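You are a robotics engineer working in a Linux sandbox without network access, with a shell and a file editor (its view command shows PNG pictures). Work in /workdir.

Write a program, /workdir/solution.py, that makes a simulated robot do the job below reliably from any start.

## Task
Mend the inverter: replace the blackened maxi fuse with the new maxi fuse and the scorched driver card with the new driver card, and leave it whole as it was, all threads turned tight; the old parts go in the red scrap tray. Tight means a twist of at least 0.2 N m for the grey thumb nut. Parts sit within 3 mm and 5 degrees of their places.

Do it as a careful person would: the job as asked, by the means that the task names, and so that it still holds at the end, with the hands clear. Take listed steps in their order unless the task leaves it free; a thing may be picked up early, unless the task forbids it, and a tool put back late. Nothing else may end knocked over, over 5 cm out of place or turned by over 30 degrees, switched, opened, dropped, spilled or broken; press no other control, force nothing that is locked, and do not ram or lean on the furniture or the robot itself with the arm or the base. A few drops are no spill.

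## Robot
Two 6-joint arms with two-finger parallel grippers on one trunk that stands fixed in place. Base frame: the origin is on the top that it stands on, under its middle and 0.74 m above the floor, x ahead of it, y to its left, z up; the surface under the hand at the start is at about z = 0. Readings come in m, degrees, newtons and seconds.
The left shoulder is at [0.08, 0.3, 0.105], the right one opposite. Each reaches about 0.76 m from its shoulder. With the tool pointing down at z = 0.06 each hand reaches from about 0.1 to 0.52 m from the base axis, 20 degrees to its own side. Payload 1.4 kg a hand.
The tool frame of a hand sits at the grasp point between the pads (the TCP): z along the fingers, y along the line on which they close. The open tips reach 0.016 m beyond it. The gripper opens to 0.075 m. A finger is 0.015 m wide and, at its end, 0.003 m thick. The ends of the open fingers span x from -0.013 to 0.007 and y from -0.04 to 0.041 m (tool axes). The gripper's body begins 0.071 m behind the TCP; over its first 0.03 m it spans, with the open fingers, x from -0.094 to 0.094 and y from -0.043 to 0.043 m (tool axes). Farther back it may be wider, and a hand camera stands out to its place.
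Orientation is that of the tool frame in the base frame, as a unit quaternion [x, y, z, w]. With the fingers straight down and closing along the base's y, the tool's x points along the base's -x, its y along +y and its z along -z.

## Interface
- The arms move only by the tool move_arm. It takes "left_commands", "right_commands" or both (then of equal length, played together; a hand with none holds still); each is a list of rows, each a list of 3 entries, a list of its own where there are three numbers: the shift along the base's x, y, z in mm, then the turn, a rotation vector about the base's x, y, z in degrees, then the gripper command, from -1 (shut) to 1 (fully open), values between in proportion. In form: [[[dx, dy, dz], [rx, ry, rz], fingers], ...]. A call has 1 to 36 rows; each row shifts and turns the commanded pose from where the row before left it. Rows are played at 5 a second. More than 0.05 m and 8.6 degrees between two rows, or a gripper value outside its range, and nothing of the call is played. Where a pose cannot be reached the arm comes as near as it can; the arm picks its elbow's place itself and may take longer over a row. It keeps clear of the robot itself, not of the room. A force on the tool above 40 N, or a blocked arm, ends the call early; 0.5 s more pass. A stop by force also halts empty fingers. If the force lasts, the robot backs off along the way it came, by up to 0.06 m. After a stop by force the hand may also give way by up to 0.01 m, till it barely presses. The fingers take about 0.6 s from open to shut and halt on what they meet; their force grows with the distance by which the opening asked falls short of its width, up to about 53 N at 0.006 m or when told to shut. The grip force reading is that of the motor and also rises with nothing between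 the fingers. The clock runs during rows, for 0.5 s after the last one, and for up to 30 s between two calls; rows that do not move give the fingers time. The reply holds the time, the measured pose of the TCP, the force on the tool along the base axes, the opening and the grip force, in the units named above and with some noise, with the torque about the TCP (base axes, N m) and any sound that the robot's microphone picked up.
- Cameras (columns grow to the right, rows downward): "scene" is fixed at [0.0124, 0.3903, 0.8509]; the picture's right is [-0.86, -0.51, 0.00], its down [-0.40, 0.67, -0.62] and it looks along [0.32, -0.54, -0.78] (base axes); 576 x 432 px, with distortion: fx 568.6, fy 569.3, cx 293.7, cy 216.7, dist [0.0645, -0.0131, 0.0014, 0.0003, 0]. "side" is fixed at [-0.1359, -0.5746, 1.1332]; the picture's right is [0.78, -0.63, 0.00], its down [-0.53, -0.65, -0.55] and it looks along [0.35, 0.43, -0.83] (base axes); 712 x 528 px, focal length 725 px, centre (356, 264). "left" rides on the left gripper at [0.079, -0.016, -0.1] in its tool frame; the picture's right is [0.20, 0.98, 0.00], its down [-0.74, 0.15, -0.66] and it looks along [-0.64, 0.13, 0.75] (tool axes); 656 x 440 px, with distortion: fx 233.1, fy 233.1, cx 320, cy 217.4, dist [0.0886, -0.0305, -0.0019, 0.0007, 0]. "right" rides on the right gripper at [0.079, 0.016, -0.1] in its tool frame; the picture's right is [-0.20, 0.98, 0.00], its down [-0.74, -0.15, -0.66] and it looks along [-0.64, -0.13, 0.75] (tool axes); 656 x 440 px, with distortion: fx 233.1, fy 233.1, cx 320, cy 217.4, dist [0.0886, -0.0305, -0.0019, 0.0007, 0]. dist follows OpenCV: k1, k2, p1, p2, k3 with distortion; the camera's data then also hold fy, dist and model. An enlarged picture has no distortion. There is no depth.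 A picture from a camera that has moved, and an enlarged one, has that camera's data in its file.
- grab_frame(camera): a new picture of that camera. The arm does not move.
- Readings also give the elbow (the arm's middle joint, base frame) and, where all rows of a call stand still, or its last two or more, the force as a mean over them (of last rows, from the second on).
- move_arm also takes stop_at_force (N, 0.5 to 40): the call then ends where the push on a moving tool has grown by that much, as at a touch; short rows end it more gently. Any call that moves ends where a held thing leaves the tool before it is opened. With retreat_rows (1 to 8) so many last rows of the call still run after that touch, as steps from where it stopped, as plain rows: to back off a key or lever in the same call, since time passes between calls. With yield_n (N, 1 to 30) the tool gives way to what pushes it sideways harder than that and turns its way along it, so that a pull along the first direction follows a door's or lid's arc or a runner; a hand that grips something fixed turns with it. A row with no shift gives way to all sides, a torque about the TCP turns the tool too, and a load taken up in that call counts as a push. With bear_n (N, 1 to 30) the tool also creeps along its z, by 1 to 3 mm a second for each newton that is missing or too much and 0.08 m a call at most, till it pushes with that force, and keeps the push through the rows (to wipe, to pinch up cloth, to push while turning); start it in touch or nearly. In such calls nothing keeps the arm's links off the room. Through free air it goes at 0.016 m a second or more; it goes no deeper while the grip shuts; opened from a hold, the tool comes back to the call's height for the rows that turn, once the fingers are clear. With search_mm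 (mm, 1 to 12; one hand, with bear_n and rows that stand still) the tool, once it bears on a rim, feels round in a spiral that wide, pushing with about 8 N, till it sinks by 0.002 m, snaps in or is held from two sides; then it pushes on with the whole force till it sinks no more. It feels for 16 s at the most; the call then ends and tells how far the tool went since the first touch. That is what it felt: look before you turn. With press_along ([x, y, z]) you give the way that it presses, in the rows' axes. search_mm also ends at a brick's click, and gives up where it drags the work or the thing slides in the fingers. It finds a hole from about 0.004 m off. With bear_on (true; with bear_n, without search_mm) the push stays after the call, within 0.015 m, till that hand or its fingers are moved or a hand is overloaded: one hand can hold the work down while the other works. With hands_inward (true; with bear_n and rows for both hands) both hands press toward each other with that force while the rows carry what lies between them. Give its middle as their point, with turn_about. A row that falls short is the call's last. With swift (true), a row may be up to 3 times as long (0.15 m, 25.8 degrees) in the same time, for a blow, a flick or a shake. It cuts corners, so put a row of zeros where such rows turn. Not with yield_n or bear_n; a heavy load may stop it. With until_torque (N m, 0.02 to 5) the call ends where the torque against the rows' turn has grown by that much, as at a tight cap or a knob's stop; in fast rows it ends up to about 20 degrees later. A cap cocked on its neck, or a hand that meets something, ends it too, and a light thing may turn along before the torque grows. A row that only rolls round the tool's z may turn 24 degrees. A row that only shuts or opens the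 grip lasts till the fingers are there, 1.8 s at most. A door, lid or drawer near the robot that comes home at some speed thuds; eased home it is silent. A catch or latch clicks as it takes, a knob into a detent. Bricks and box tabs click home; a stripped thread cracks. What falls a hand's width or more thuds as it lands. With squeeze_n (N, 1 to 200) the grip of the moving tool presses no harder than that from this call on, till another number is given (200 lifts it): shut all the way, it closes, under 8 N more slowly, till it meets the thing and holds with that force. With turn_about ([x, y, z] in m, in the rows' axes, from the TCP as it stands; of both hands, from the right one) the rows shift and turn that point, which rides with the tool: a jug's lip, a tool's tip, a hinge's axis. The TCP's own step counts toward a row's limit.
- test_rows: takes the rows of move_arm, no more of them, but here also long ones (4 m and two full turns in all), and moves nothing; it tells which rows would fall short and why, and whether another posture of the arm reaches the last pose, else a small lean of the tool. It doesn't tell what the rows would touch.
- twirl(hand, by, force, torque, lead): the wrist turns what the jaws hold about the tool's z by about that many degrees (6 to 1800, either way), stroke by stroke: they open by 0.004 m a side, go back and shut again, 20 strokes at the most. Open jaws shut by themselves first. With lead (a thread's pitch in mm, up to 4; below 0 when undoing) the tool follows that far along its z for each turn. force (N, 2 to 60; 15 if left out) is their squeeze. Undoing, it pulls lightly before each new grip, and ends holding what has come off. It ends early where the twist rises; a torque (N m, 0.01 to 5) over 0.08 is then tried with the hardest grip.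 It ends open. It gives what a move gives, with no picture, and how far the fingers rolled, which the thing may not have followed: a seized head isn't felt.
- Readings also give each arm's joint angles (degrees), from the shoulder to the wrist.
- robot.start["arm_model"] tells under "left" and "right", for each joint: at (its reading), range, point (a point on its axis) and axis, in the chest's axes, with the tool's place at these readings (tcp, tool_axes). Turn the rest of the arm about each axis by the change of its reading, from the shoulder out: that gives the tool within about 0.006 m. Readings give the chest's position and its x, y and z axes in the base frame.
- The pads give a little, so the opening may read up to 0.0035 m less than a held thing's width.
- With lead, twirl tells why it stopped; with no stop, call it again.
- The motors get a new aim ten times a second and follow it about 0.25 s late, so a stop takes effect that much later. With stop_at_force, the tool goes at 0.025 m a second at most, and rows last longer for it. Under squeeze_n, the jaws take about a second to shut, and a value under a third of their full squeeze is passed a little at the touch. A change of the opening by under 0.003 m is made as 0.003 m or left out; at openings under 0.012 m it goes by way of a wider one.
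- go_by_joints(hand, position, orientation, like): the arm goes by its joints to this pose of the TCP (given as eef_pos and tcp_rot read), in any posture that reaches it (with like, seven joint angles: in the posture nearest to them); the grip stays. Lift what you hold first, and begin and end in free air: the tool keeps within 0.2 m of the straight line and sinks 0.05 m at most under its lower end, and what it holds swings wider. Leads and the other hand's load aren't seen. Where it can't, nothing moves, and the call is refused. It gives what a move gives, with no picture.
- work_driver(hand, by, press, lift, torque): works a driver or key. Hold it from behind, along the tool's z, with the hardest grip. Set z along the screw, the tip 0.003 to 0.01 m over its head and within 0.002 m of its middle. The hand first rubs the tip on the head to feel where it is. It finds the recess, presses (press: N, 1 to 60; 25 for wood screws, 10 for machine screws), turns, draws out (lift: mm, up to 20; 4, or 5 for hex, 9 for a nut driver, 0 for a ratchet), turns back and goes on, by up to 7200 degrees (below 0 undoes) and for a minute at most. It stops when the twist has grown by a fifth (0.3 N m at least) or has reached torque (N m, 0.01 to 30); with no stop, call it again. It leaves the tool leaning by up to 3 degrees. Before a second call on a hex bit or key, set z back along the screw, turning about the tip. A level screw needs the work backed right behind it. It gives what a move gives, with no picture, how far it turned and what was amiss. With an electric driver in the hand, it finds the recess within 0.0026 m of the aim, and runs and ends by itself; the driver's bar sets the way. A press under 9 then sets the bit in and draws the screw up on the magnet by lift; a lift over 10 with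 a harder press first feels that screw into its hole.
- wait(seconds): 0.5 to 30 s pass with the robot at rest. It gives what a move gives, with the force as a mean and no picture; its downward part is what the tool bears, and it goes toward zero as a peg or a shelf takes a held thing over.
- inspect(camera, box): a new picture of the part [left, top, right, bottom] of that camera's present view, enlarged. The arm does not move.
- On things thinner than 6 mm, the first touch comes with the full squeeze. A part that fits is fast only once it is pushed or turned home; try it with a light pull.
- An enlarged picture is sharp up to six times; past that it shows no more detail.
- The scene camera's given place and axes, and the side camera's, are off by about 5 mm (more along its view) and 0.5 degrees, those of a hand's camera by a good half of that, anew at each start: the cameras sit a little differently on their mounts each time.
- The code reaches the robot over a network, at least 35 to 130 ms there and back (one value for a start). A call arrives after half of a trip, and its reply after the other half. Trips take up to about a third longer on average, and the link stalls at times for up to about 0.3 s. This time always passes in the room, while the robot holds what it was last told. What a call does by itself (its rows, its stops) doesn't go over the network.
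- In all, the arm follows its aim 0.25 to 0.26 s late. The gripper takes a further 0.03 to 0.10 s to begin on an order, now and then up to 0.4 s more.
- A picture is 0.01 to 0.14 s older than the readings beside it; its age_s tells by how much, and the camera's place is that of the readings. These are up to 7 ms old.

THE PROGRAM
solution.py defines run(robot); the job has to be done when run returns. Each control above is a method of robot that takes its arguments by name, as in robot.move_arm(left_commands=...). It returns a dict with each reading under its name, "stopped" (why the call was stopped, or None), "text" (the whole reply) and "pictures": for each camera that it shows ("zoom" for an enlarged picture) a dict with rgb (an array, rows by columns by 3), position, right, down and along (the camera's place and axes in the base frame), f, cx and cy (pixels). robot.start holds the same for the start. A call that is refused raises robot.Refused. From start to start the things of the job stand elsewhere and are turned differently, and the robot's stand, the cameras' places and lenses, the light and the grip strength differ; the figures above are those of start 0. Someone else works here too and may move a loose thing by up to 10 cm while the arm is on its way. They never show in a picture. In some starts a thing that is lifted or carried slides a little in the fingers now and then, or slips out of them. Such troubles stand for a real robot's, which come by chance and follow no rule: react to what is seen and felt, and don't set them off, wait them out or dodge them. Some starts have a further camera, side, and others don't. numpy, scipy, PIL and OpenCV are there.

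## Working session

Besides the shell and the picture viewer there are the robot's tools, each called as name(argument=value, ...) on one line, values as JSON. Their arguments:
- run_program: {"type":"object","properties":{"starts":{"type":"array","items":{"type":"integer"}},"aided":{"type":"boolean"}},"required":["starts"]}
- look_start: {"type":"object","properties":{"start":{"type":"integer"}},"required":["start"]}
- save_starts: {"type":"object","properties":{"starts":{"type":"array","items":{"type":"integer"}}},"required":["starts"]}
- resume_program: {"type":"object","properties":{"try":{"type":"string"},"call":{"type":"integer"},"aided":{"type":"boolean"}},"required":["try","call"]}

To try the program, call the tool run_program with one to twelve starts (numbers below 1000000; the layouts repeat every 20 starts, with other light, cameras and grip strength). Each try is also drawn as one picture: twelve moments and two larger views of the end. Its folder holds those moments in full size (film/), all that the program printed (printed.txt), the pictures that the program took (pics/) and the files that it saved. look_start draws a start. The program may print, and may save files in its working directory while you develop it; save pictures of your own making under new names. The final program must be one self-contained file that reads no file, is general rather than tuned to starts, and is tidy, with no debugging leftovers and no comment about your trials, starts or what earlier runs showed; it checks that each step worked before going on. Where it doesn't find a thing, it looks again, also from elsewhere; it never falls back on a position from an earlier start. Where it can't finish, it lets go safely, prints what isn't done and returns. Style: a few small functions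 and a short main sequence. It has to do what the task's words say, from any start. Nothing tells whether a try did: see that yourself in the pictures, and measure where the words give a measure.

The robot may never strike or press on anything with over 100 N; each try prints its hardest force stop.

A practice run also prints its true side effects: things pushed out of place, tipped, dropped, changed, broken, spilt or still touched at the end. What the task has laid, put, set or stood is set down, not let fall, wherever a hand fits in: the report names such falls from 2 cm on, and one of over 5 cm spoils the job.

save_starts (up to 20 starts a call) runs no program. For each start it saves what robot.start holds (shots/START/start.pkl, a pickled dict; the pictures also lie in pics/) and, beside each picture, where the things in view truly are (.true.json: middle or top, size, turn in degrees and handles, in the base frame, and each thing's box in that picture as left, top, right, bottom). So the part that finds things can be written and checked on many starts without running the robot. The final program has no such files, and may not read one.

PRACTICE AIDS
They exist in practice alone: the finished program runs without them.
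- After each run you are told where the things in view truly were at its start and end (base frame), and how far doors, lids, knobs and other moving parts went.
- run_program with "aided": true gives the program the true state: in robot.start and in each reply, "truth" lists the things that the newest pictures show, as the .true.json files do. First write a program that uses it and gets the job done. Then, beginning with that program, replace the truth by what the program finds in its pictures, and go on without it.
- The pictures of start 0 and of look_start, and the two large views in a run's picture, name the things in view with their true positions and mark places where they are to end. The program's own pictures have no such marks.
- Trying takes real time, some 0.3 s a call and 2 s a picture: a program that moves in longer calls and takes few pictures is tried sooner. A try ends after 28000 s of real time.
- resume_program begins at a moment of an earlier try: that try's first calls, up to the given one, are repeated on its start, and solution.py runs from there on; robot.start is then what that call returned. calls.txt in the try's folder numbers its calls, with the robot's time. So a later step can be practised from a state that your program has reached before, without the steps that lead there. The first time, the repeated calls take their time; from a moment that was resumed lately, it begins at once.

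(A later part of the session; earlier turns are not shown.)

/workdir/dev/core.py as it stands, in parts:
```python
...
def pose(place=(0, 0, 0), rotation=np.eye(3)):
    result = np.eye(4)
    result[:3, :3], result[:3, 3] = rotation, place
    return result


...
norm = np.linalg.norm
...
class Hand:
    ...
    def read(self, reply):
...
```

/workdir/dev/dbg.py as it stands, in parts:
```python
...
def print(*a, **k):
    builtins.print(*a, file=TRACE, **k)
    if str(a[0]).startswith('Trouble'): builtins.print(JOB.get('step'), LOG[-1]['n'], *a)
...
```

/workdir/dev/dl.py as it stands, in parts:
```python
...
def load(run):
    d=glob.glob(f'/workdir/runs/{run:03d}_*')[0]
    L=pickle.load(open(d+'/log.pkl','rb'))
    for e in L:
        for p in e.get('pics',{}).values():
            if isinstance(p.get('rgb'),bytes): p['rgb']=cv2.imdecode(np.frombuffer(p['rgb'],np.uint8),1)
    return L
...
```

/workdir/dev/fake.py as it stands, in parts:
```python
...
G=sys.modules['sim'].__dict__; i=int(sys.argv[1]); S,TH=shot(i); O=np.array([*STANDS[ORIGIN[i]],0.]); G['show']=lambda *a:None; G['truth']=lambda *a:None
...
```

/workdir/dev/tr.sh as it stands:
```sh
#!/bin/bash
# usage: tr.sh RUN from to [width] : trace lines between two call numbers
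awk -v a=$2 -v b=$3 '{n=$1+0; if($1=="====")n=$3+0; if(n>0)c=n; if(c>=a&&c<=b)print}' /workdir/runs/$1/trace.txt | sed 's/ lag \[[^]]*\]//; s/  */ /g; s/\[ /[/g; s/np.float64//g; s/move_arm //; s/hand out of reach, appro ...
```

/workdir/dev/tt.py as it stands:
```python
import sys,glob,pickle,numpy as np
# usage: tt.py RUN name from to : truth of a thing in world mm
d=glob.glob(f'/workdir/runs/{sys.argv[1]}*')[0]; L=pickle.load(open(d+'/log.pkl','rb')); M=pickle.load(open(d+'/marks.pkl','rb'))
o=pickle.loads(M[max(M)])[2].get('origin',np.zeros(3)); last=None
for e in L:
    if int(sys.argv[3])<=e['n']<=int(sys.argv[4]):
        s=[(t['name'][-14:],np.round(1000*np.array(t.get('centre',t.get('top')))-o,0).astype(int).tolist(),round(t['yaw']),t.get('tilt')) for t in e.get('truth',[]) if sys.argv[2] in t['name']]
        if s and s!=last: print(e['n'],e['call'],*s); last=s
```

```bash
cd /workdir && sed -n 135,384p dev/core.py
```

```text
        return self.pixels(apply(inv(self.frame), points))

    def inside(self, pixels, border=3):
        return ((pixels > border) & (pixels < self.size - 1 - border)).all(-1)

    def rays(self, pixels):
        flat = (np.reshape(pixels, (-1, 1, 2)).astype(float) - self.centre) / self.focal
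        flat = cv2.undistortPoints(flat, np.eye(3), self.dist)[:, 0]
        return np.c_[flat, np.ones(len(flat))]

    def on_level(self, pixels, height):
        rays = self.rays(pixels) @ self.frame[:3, :3].T
        return self.frame[:3, 3] + rays * ((height - self.frame[2, 3]) / rays[:, 2])[:, None]


def sample(image, pixels):
    if not pixels.size:
        return np.zeros(pixels.shape[:2] + image.shape[2:])
    return cv2.remap(image, np.float32(pixels), None, cv2.INTER_LINEAR)


def blur(image, sigma):
    return cv2.GaussianBlur(image, (0, 0), sigma)


def white_balance(colours, usual):
    """Gains that give the middling one of some colours its usual tint."""
    colours = np.reshape(colours, (-1, 3)) + 1.
    return usual / np.median(colours / colours[:, 1:2], 0)

# ---------------------------------------------------------------- fitting wire models to pictures


def line(start, end, step=2., trim=0.):
    """Points along a line, each with the line's direction."""
    start, end = np.array(start, float), np.array(end, float)
    length = norm(end - start)
    count = max(1, int((length - 2 * trim) / step))
    along = trim + (np.arange(count) + .5) * (length - 2 * trim) / count
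    return np.c_[start + along[:, None] * (end - start) / length, np.tile((end - start) / length, (count, 1))]


def rectangle(x0, x1, y0, y1, z, step=2., trim=0.):
    corners = [(x0, y0, z), (x1, y0, z), (x1, y1, z), (x0, y1, z)]
    return np.vstack([line(corners[k - 1], corners[k], step, trim) for k in range(4)])


def circle(centre, radius, count=24):
    angle = np.arange(count) * 2 * np.pi / count
    return np.c_[centre + radius * np.c_[np.cos(angle), np.sin(angle), 0 * angle],
                 -np.sin(angle), np.cos(angle), 0 * angle]


def outline(picture, view, wires):
    """Where the wires fall in the picture, their normals there, and which are in view."""
    local = apply(view, wires[:, :3])
    pixels = picture.pixels(local)
    along = picture.pixels(local + .3 * wires[:, 3:6] @ view[:3, :3].T) - pixels
    along /= norm(along, axis=1, keepdims=True) + 1e-9
    seen = picture.inside(pixels) & (local[:, 2] > 20) & (norm(local[:, :2], axis=1) < 1.7 * local[:, 2])
    return pixels, along[:, ::-1] * [-1, 1], seen


def peaks(profile, offsets, least):
    """Offset of each row's best peak, nearer ones preferred, and whether it is strong enough."""
    rows = np.arange(len(profile))
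    best = np.argmax(profile * (1 - .4 * abs(offsets) / offsets[-1]), 1)
    inner = np.clip(best, 2, len(offsets) - 3)
    before, peak, after = profile[rows, inner - 2], profile[rows, inner], profile[rows, inner + 2]
    fine = np.clip((before - after) / np.minimum(before - 2 * peak + after, -1e-6), -2, 2)
    return offsets[inner] + fine * (offsets[1] - offsets[0]), (best == inner) & (peak > least) & (before * after > 0)


def fit(picture, start, spread, match, reaches, noise=.5, change=np.zeros(6)):
    """Refine a model's pose in the camera frame. spread is the covariance of a twist in the model's axes.

    match(view, reach) gives model points, the pixels that they were found at, and the normals there.
    Returns the twist, its covariance and the number of points that agree.
    """
    prior = np.linalg.inv(spread)
    for reach in reaches:
        points, found, normals = match(start @ twist(change), reach)
        scale = max(reach / 5, noise)
        for _ in range(4):
            view = start @ twist(change)
            local = apply(view, points)
            pixels = picture.pixels(local)
            miss = ((pixels - found) * normals).sum(1)
            pull = ((picture.pixels(local + .01 * view[:3, :3].T[:, None]) - pixels) * normals).sum(2).T / .01
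            slopes = np.c_[pull @ turn(change[3:]).T, np.radians(np.cross(points, pull))]
            weights = 1 / (scale * (1 + (miss / scale) ** 2)) ** 2
            information = slopes.T @ (slopes * weights[:, None]) + prior
            change = change - np.linalg.solve(information, slopes.T @ (weights * miss) + prior @ change)
    return change, np.linalg.inv(information), int((abs(miss) < 1.5 * scale).sum())


BOARD_LINES = np.vstack(
    [rectangle(*sides, 8, 4, 6) for sides in ((-110, 210, -380, 380), (-80, 56, 142, 348), (86, 190, 167, 323),
                                             (-20, 84, -287, -143), (-79, -45, -273, -137))]
    + [circle((118, y, 8), 15) for y in (-84, -28, 28, 84)])


def painted_lines(picture):
    """How much each pixel looks like a light line on the blue board."""
    smooth = blur(picture.rgb, .6)
    width = 2 * int(picture.focal[0] / 75) + 1
    ground = cv2.morphologyEx(smooth, cv2.MORPH_OPEN, np.ones((width, width), np.uint8))
    red, green, blue = ground.transpose(2, 0, 1) + 1
    board = (red < .93 * green) & (red > .5 * green) & (blue > .98 * green) & (blue < 1.35 * green) & (green > 45)
    return (smooth[..., 0] - red + 1) / (green + 20) * cv2.dilate(board.astype(np.uint8), None)


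def match_board(picture, lines, origin):
    wires = BOARD_LINES.copy()
    wires[:, :3], wires[:, 3:] = apply(origin, wires[:, :3]), wires[:, 3:] @ origin[:3, :3].T
    border = (abs(BOARD_LINES[:, 0] - 50) == 160) | (abs(BOARD_LINES[:, 1]) == 380)

    def match(view, reach):
        pixels, normals, seen = outline(picture, view, wires)
        aside = picture.pixels(apply(view, wires[:, :3] + np.cross(wires[:, 3:], origin[:3, 2]))) - pixels
        if reach < 4:
            seen &= abs((aside * normals).sum(1)) > np.where(border, .75, .35)
        offsets = np.arange(-reach, reach + .1, .5)
        offset, strong = peaks(sample(lines, pixels[:, None] + normals[:, None] * offsets[:, None]), offsets, .07)
        return wires[seen & strong, :3], (pixels + normals * offset[:, None])[seen & strong], normals[seen & strong]
    return match


def likely_turns(picture, lines, span):
    """Turns of the camera that lay the board's lines best on those in the picture."""
    nearness = np.exp(-cv2.distanceTransform((lines < .12).astype(np.uint8), cv2.DIST_L2, 3) ** 2 / 18)
    view = inv(picture.frame)
    local = apply(view, BOARD_LINES[outline(picture, view, BOARD_LINES)[2], :3][::3])
    steps = np.arange(-span, span + .1)
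    turns = Rotation.from_rotvec(np.stack(np.meshgrid(steps, steps, steps[::2]), -1).reshape(-1, 3), degrees=True)
    score = sample(nearness, picture.pixels(local @ turns.as_matrix())).sum(1)
    return [pose(rotation=turns[k].as_matrix()) for k in np.argsort(-score)[:6]]


def plan_view(picture, image, xs, ys, height):
    """An image of a picture's size, laid flat on a level; its rows run along x and its columns along y."""
    return sample(image, picture.project(np.stack(np.broadcast_arrays(xs[:, None], ys, height), -1)))


def find_board(picture):
    """The board's level pose as a fixed camera has it, and the number of points that agree."""
    lines, xs, ys = painted_lines(picture), np.arange(-100, 900, 4), np.arange(-800, 900, 4)
    seen = blur(np.minimum(plan_view(picture, lines, xs, ys, 8), .2), 1)
    seen, found = seen - blur(seen, 4), []
    for yaw in range(-45, 46):
        cells = np.round(BOARD_LINES[:, :3] @ turn(Z * yaw).T / 4).astype(int)[:, :2]
        low = cells.min(0)
        pattern = np.zeros(cells.max(0) - low + 1, np.float32)
        pattern[tuple((cells - low).T)] = 1
        _, score, _, (column, row) = cv2.minMaxLoc(cv2.matchTemplate(seen, pattern, cv2.TM_CCORR))
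        found.append((score, yaw, xs[row] - 4 * low[0], ys[column] - 4 * low[1]))
    _, yaw, x, y = max(found)
    board = pose((x, y, 0), turn(Z * yaw))
    change, _, count = fit(picture, inv(picture.frame) @ board, np.diag(np.square([10, 10, 6, .6, .6, 2])),
                           match_board(picture, lines, np.eye(4)), (6, 4, 3, 2))
    board = board @ twist(change)
    return pose(board[:3, 3] * (X + Y), turn(Z * heading(board[:3, 0]))), count


def tinted(picture, hues, least):
    """Mask of the pixels whose hue lies in a range and whose saturation is above least."""
    hue, saturation, value = cv2.cvtColor(blur(picture.rgb, .7), cv2.COLOR_RGB2HSV).transpose(2, 0, 1)
    return ((hue - hues[0]) % 360 < hues[1] - hues[0]) & (saturation > least) & (value > 30)


def patches(picture, mask, height):
    """The patches of a mask, each as the points of its rim on a level, the largest first."""
    rims = cv2.findContours(mask.astype(np.uint8), cv2.RETR_EXTERNAL, cv2.CHAIN_APPROX_NONE)[0]
    rims = [picture.on_level(rim, height)[:, :2].astype(np.float32) for rim in rims
            if len(rim) > 12 and (picture.rays(rim) @ picture.frame[2, :3]).max() < -.2]
    return sorted(rims, key=cv2.contourArea, reverse=True)

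# ---------------------------------------------------------------- keeping clear


class Solid:
    """The convex hull of some points."""

    def __init__(self, points):
        self.points, self.hull = points, ConvexHull(points)
        planes = np.unique(self.hull.equations.round(4), axis=0)
        self.normals, self.offsets = planes[:, :3].T, planes[:, 3]

    def distance(self, points):
        return (points @ self.normals + self.offsets).max(-1)

    def hides(self, points, eye):
        slopes = (eye - points) @ self.normals + 1e-9
        crossings = -(points @ self.normals + self.offsets + .05) / slopes
        return np.where(slopes < 0, crossings, 0).max(1) < np.where(slopes > 0, crossings, 1).min(1)

    def wires(self, step):
        """Points along the edges, each with the edge's direction and the normals of the faces beside it."""
        faces, normals, wires = self.hull.simplices, self.hull.equations[:, :3], []
        for one, others in enumerate(self.hull.neighbors):
            for other in others[(others > one) & (normals[others] @ normals[one] < .999)]:
                points = line(*self.points[np.intersect1d(faces[one], faces[other])], step)
                wires.append(np.c_[points, np.tile(np.r_[normals[one], normals[other]], (len(points), 1))])
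        return np.vstack(wires)


def block(x, y, top, bottom, radius=0., bevel=0.):
    """Points on an upright block with half sides x and y, its corners rounded and its rims bevelled."""
    return np.array([(a * (x - radius + (radius - inset) * np.cos(angle)), b * (y - radius + (radius - inset) * np.sin(angle)), z)
                     for z, inset in {(top, bevel), (top - bevel, 0), (bottom + bevel, 0), (bottom, bevel)}
                     for a in (-1, 1) for b in (-1, 1) for angle in np.linspace(0, np.pi / 2, 4 if radius else 1)])


def box(middle, half, top):
    return Solid(block(*half, top, -100) + (*middle[:2], 0))


class Rod:
    def __init__(self, ends, radius):
        (self.start, self.end), self.axis, self.radius = ends, ends[1] - ends[0], radius

    def distance(self, points):
        along = np.clip((points - self.start) @ self.axis / (self.axis @ self.axis), 0, 1)
        return norm(points - self.start - along[:, None] * self.axis, axis=1) - self.radius


def finger(width, side, levels):
    """Points on a finger at some levels along the tool's z."""
    points = []
    for z in levels:
        back, thick = np.interp(-z, [-16, 30, 45, 49], [4, 51, 74, 95]), np.interp(-z, [-16, 8, 55], [3, 6, 21])
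        points += [(x, side * (width / 2 + y), z) for x in np.linspace(-back, 7, 2 + int(back / 12)) for y in (0, thick)]
    return np.array(points)


@functools.lru_cache
def hand_shape(width):
    """Points on each finger, the body, the camera, its stalk and the motor, in the tool's frame."""
    def grid(*axes):
        return np.array(list(itertools.product(*axes)), float)

    return [*(finger(width, side, np.r_[16:-50:-8.125, -63]) for side in (-1, 1)),
            grid((-94, -69, -44, -18, 7), (-43, -22, 0, 22, 43), (-66, -88)), grid((66, 98), (-30, 0, 30), (-126, -94)),
            grid(range(-10, 70, 12), (-5, 5), (-120, -112)), grid((-90, -44, -14), (-30, 0, 30), range(-112, -240, -28))]

# ---------------------------------------------------------------- a hand


class Failed(Exception):
    """A step that did not work."""
```

```bash
cd /workdir && sed -n 50,90p dev/fake.py | cut -c1-260; cat dev/sim.py | cut -c1-220 | head -40
```

```text
wrapf(G,'sightings',sight)
def att(old,hands,step,*a):
    t=time.time(); n=R.n; ok=old(hands,step,*a); print(step.__name__,ok,R.n-n,'%.1fs'%(time.time()-t),end=' | '); return ok
wrapf(G,'attempt',att)
G['run'](R)
from off import *
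exec(open('/workdir/dev/things.py').read()); exec(open('/workdir/dev/job.py').read())
class Fake:
    def __init__(s,i): s.start=shot(i)[0]
STANDS={0:(325,0),1:(325,-50),2:(325,100),3:(325,250),5:(325,50),8:(275,100),19:(275,0)}
ORIGIN={0:0,12:0,13:0,1:1,2:2,4:2,6:2,9:2,3:3,5:5,7:5,10:5,11:5,15:5,16:5,17:5,18:5,8:8,14:8,19:19}
def hands(i):
    r=Fake(i); L,R=Hand(r,'left'),Hand(r,'right'); L.other,R.other=R,L
    for h in (L,R): h.placed=pose((*(-np.array(STANDS[ORIGIN[i]])),0))@h.foot
    return L,R
def restore(run,n):
    """Hands and things as they were at a mark."""
    hs,ths,job=pickle.loads(pickle.load(open(glob.glob(f'/workdir/runs/{run}*')[0]+'/marks.pkl','rb'))[n]); H={}
    for k in hs:
        h=Hand.__new__(Hand); h.aim,h.barred=[],[]; h.__dict__.update(hs[k]); h.load=None if h.load is None else THINGS[h.load]; H[k]=h
    H['left'].other,H['right'].other=H['right'],H['left']
    for t,d in zip(THINGS,ths): t.frame=d['frame']; t.lost=d.get('lost',False)
    return H['left'],H['right']
```

```bash
cd /workdir && export PYTHONPATH=$PYTHONPATH:/workdir/dev && python3 - <<'E'
s=open('dev/fake.py').read()
if 'find_board' not in s:
    s=s.replace("G['run'](R)","if len(sys.argv)>2: G['find_board']=lambda p:(pose((float(sys.argv[2]),float(sys.argv[3]),0)),200)\nG['run'](R)")
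    open('dev/fake.py','w').write(s)
E
cat > /tmp/grid.sh <<'E'
#!/bin/bash
o=$(timeout 200 python3 /workdir/dev/fake.py $1 $2 $3 2>&1 | tr '\n' ' ')
echo "L$1 ($2,$3): $(echo "$o" | grep -oE "Trouble: [^.]*|[a-z_]+ False|[A-Za-z]*Error.*|is mended" | uniq | head -4 | tr '\n' ';' | cut -c1-170)"
E
chmod +x /tmp/grid.sh; time (for x in 275 325 375; do for y in -100 -50 0 50 100 150 200 250 300; do echo 10 $x $y; done; done | OMP_NUM_THREADS=1 xargs -P2 -L1 /tmp/grid.sh)
```

```text
L10 (275,-100): is mended;
L10 (275,-50): Trouble: the right hand has no room;fit_new False;
L10 (275,50): is mended;
L10 (275,0): Trouble: the right hand has no room;fit_new False;
L10 (275,100): is mended;
L10 (275,150): is mended;
L10 (275,200): is mended;
L10 (275,250): Trouble: the left hand has no room;scrap False;
L10 (275,300): Trouble: the right hand has no room;fit_new False;
L10 (325,-100): is mended;
L10 (325,-50): is mended;
L10 (325,0): is mended;
L10 (325,50): is mended;
L10 (325,100): is mended;
L10 (325,150): is mended;
L10 (325,200): is mended;
L10 (325,250): is mended;
L10 (325,300): Trouble: the right hand has no room;fit_new False;
L10 (375,-100): is mended;
L10 (375,-50): is mended;
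L10 (375,50): is mended;
L10 (375,0): is mended;
L10 (375,100): is mended;
L10 (375,150): is mended;
L10 (375,200): is mended;
L10 (375,250): is mended;
L10 (375,300): Trouble: the right hand has no room;fit_new False;
real	5m9.950s
user	10m0.139s
sys	0m3.499s
```

```bash
cd /workdir && export PYTHONPATH=$PYTHONPATH:/workdir/dev && cat > /tmp/mv.py <<'E'
import glob,pickle,numpy as np,sys
np.set_printoptions(precision=0,suppress=True)
for d in sorted(glob.glob('/workdir/runs/03[3-9]_*/log.pkl')):
    L=pickle.load(open(d,'rb')); last={}; out=[]
    for e in L:
        tr=e.get('truth') or []
        cur={}
        for t in tr: cur.setdefault(t['name'],[]).append(1000*np.array(t.get('centre',t.get('top'))))
        tcp=[1000*np.array(e[h+'_eef_pos']) for h in('left','right')] if 'left_eef_pos' in e else None
        for n,ps in cur.items():
            if n in('inv scrap','inverter leaflet') or tcp is None: continue
            if 'nut' in n:
                continue
            p=ps[0]
            if n in last and np.linalg.norm((p-last[n][0])[:2])>15 and abs(p[2]-last[n][0][2])<12 and not last[n][2] and min(np.linalg.norm(t-p) for t in tcp)>35 and e['n']-last[n][1]<600 and p[2]<40:
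                out.append(f"{n[-10:]}@{e['n']} {last[n][0][:2]}->{p[:2]} col{np.linalg.norm(p[:2]-(60,-300)):.0f}")
            last[n]=[p,e['n'],False]
        if tcp is not None:
            for n in last:
                if min(np.linalg.norm(t-last[n][0]) for t in tcp)<35: last[n][2]=True
    print(d.split('/')[3],'; '.join(out)[:200])
E
python3 /tmp/mv.py | awk 'NF>1'; ls -d runs/03[3-9]_*/log.pkl | wc -l
```

```text
033_start47  maxi fuse@521 [118. -82.]->[150. -25.] col289
033_start58  maxi fuse@39 [ 194. -133.]->[ 181. -184.] col168;  maxi fuse@43 [ 181. -184.]->[ 173. -218.] col140
035_start8  maxi fuse@39 [153. -56.]->[129.  -1.] col307;  maxi fuse@43 [129.  -1.]->[121.  23.] col329
038_start121  maxi fuse@480 [ 290. -186.]->[ 320. -188.] col283
039_start130  maxi fuse@482 [ 397. -122.]->[ 414. -118.] col398
039_start141  maxi fuse@523 [ 290. -185.]->[ 308. -210.] col264
039_start156  maxi fuse@471 [ 389. -129.]->[ 406. -126.] col387
72
```

```bash
cd /workdir && export PYTHONPATH=$PYTHONPATH:/workdir/dev && cat > /tmp/mv.py <<'E'
import glob,pickle,numpy as np,sys
np.set_printoptions(precision=0,suppress=True)
tot=0
for d in sorted(glob.glob('/workdir/runs/0[23]*/log.pkl')):
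    L=pickle.load(open(d,'rb')); out=[]
    if not L or L[0]['n']>3 or len(L)<600 or not any(e.get('truth') for e in L[:5]): continue
    tot+=1
    for name in ('new maxi fuse','new driver card','red scrap tray'):
        seq=[(e['n'],1000*np.array(t.get('centre',t.get('top')))) for e in L for t in e.get('truth') or [] if t['name']==name]
        if not seq: continue
        p0=seq[0][1]; prev=seq[0]
        for n,p in seq:
            if p[2]>p0[2]+14: break
            prev=(n,p)
        if np.linalg.norm((prev[1]-p0)[:2])>12: out.append(f"{name[-5:]}@{[n for n,p in seq if np.linalg.norm((p-p0)[:2])>12][0]} {p0[:2]}->{prev[1][:2]} col {np.linalg.norm(p0[:2]-(60,-300)):.0f}->{np.linalg.norm(prev[1][:2]-(60,-300)):.0f}")
    if out: print(d.split('/')[3],'; '.join(out)[:200])
print(tot)
E
python3 /tmp/mv.py
```

```text
033_start47  fuse@521 [118. -82.]->[153. -23.] col 226->292
033_start58  fuse@39 [ 194. -133.]->[ 173. -218.] col 214->140
034_start19  card@862 [ 160. -229.]->[ 147. -232.] col 123->110
037_start109  fuse@521 [ 76. -30.]->[ 57. -33.] col 270->267
038_start121  fuse@480 [ 290. -186.]->[ 321. -187.] col 257->284
038_start139  card@675 [ 160. -229.]->[ 148. -232.] col 123->111
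039_start141  fuse@523 [ 290. -186.]->[ 308. -210.] col 257->264
82
```

```bash
cd /workdir && export PYTHONPATH=$PYTHONPATH:/workdir/dev && dev/tr.sh 038_start121 470 492 150 | grep -v fix | head -30; python3 dev/tt.py 038_start121 "new maxi" 440 500 | tail -8; echo; dev/tr.sh 039_start141 515 530 150 | grep -v fix | head -16;  python3 dev/tt.py 039_start141 "new maxi" 500 535 | tail -8
```

```text
470 glide l p[99.6 -216.7 37.5] e[-2. -1.9 3. ][-0.1 -0.5 -0.3] F [1.2 -0.8 3.2] w 8.0 59.0
471 jaws 26 l p[99.5 -216.5 35.8] F [1.5 -0.3 4. ] w 25.8 0.1
472 glide l p[99.1 -217.9 139.3] e[-0.3 -1.4 1.3][-0.7 -0.5 -0. ] F [-5.7 7.6 -2.1] w 26.0 0.1
chose gap 20.0 cost 5.6 75 yaw -8 pitch 22 [86.9 -202.4 138. ] 
473 travel l p[85.2 -201.4 131.2] e[-1.7 1. -6.8][0.6 0.2 -0.1] F [-6.3 9.7 -2.4] w 74.5 0.2
475 seen tray 0.75 [86.2 -202.3 30.8 -1.8 -1.5 -62.2] change [-0.6 -0.4 -0.1] [0.3 0.1 0.1]
476 covered 799 l p[85.2 -201.4 131.2] F [-6.3 9.7 -2.4] w 74.5 0.2
==== mark 476 step 9 fit the new fuse t=766
478 travel l p[-68.9 351.6 152.7] e[-3.1 -1. 2.7][-0.2 -0.7 0. ] F [2.3 -0.8 2.3] w 74.5 0.0
chose gap 4.8 cost 0.0 43.2 yaw 6 pitch 35 [-41.1 -135.5 23.9] ((28.8),)
480 travel r p[-41. -136.2 53.8] e[0.1 -0.7 -0.1][-0.2 0.5 -0.2] F [0.5 -1.6 2.5] w 43.3 0.0
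482 seen new fuse 0.72 [14.5 -135.8 11.8 -124.2 -6.5 -124.1] change [32.4 -2.6 -0.7] [0.4 1.5 0.4]
chose gap 19.7 cost 4.0 75 yaw 22 pitch 0 [3.8 -136.9 82.5] 
485 travel r p[5. -136.5 82.8] e[1.2 0.4 0.3][0.1 -0.1 -0.1] F [0.7 0.6 3.2] w 75.0 0.1
487 seen new fuse 0.78 [12.3 -135.7 12.3 -125.4 -6.4 -123.5] change [-2.2 0.1 10.7] [-125.4 -6.4 -123.5]
chose gap 5.1 cost 0.0 43.2 yaw 6 pitch 35 [-10.9 -138. 24.2] ((28.8),)
490 travel r p[-12.3 -138.5 53.5] e[-1.5 -0.5 -0.7][-0.3 0.4 0.1] F [0.1 -0.3 2.5] w 42.9 0.0
492 seen new fuse 0.83 [14.6 -136.1 11.6 -124.5 -6.2 -124.7] change [2.2 -0.3 -0.9] [0. -1. -0.2]
440 move_arm ('new maxi fuse', [-35, -136, 13], 96, 90)
480 move_arm ('new maxi fuse', [-5, -138, 13], 96, 90)
497 move_arm ('new maxi fuse', [-4, -137, 13], 96, 90)
498 move_arm ('new maxi fuse', [-4, -137, 44], 96, 90)
499 move_arm ('new maxi fuse', [-1, -137, 124], 96, 89)
500 move_arm ('new maxi fuse', [-156, 11, 130], -171, 60)

515 jaws 26 l p[103.9 -216.7 35.8] F [3.3 -4.9 6.9] w 25.8 0.0
516 glide l p[104.7 -219.6 149. ] e[0.8 -2.9 11. ][-1.8 -1.3 -0.3] F [-7.9 7.2 -1.2] w 25.8 0.1
chose gap 20.0 cost 5.6 75 yaw -9 pitch 22 [87.9 -202.6 138. ] 
517 travel l p[89.9 -201.2 133.3] e[2. 1.4 -4.7][0.3 0. 0.1] F [1.3 0.1 2.3] w 74.9 0.0
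519 seen tray 0.81 [87.6 -202.8 31.2 -2.5 -0.6 -62.8] change [-0.5 -0.7 -0.1] [0.5 0.8 0.2]
520 covered 771 l p[89.9 -201.2 133.3] F [1.3 0.1 2.3] w 74.9 0.0
==== mark 520 step 9 fit the new fuse t=809
521 travel l p[-65. 357.6 151.5] e[-0.1 -1.3 1.5][-0.2 0.1 -0. ] F [3.9 -0.9 2.7] w 74.9 0.1
chose gap 5.1 cost 0.0 43.2 yaw 5 pitch 35 [-41. -135.6 24.2] ((28.8),)
523 travel r p[-42. -136.6 52.4] e[-1. -1. -1.9][-0.3 0.3 -0.1] F [0.9 -1.4 3.2] w 43.3 0.1
525 seen new fuse 0.66 [2.1 -157.7 11.8 -123.2 -7.5 -124. ] change [19.9 -24.5 -0.7] [0.8 -1.7 1.9]
chose gap 20.0 cost 3.4 75 yaw -3 pitch 0 [-8.6 -159. 82.5] 
528 travel r p[-7.7 -158.2 82.5] e[0.9 0.7 -0. ][0.1 -0.2 0. ] F [0. 0.7 3.2] w 74.5 0.1
530 seen new fuse 0.81 [0. -158. 12.5 -124.5 -7.9 -125. ] change [-2. -0.1 10.7] [-124.5 -7.9 -125. ]
chose gap 5.0 cost 0.0 43.2 yaw 6 pitch 35 [-23.1 -160.4 24.1] ((28.8),)
500 move_arm ('new maxi fuse', [-35, -135, 13], 96, 90)
523 move_arm ('new maxi fuse', [-17, -160, 13], 97, 90)
```

```bash
cd /workdir && export PYTHONPATH=$PYTHONPATH:/workdir/dev && python3 dev/final.py && python3 dev/lint.py solution.py 1 | head; grep -nE "open\(|pickle|truth|show\(|print\(" solution.py | cut -c1-160; grep -n "#" solution.py | grep -v -- "# ----" | cut -c1-160; cp solution.py final_040.txt; cp dev/core.py /tmp/core_040.py; cp dev/job.py /tmp/job_040.py; cp dev/things.py /tmp/things_040.py
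```

```text
1893 lines; longest 130 ; over 130: 0
unused ['run']
unused local seen_at {'spread', 'eye'}
1842:            print(f'Trouble: {trouble}.')
1893:    print('Not done: ' + ', '.join(step[0] for step in steps) + '.' if steps else 'The inverter is mended.')
77:LOW = np.array([-148, -88, 27, -88, 2, -118.])  # the elbow keeps well short of straight
```

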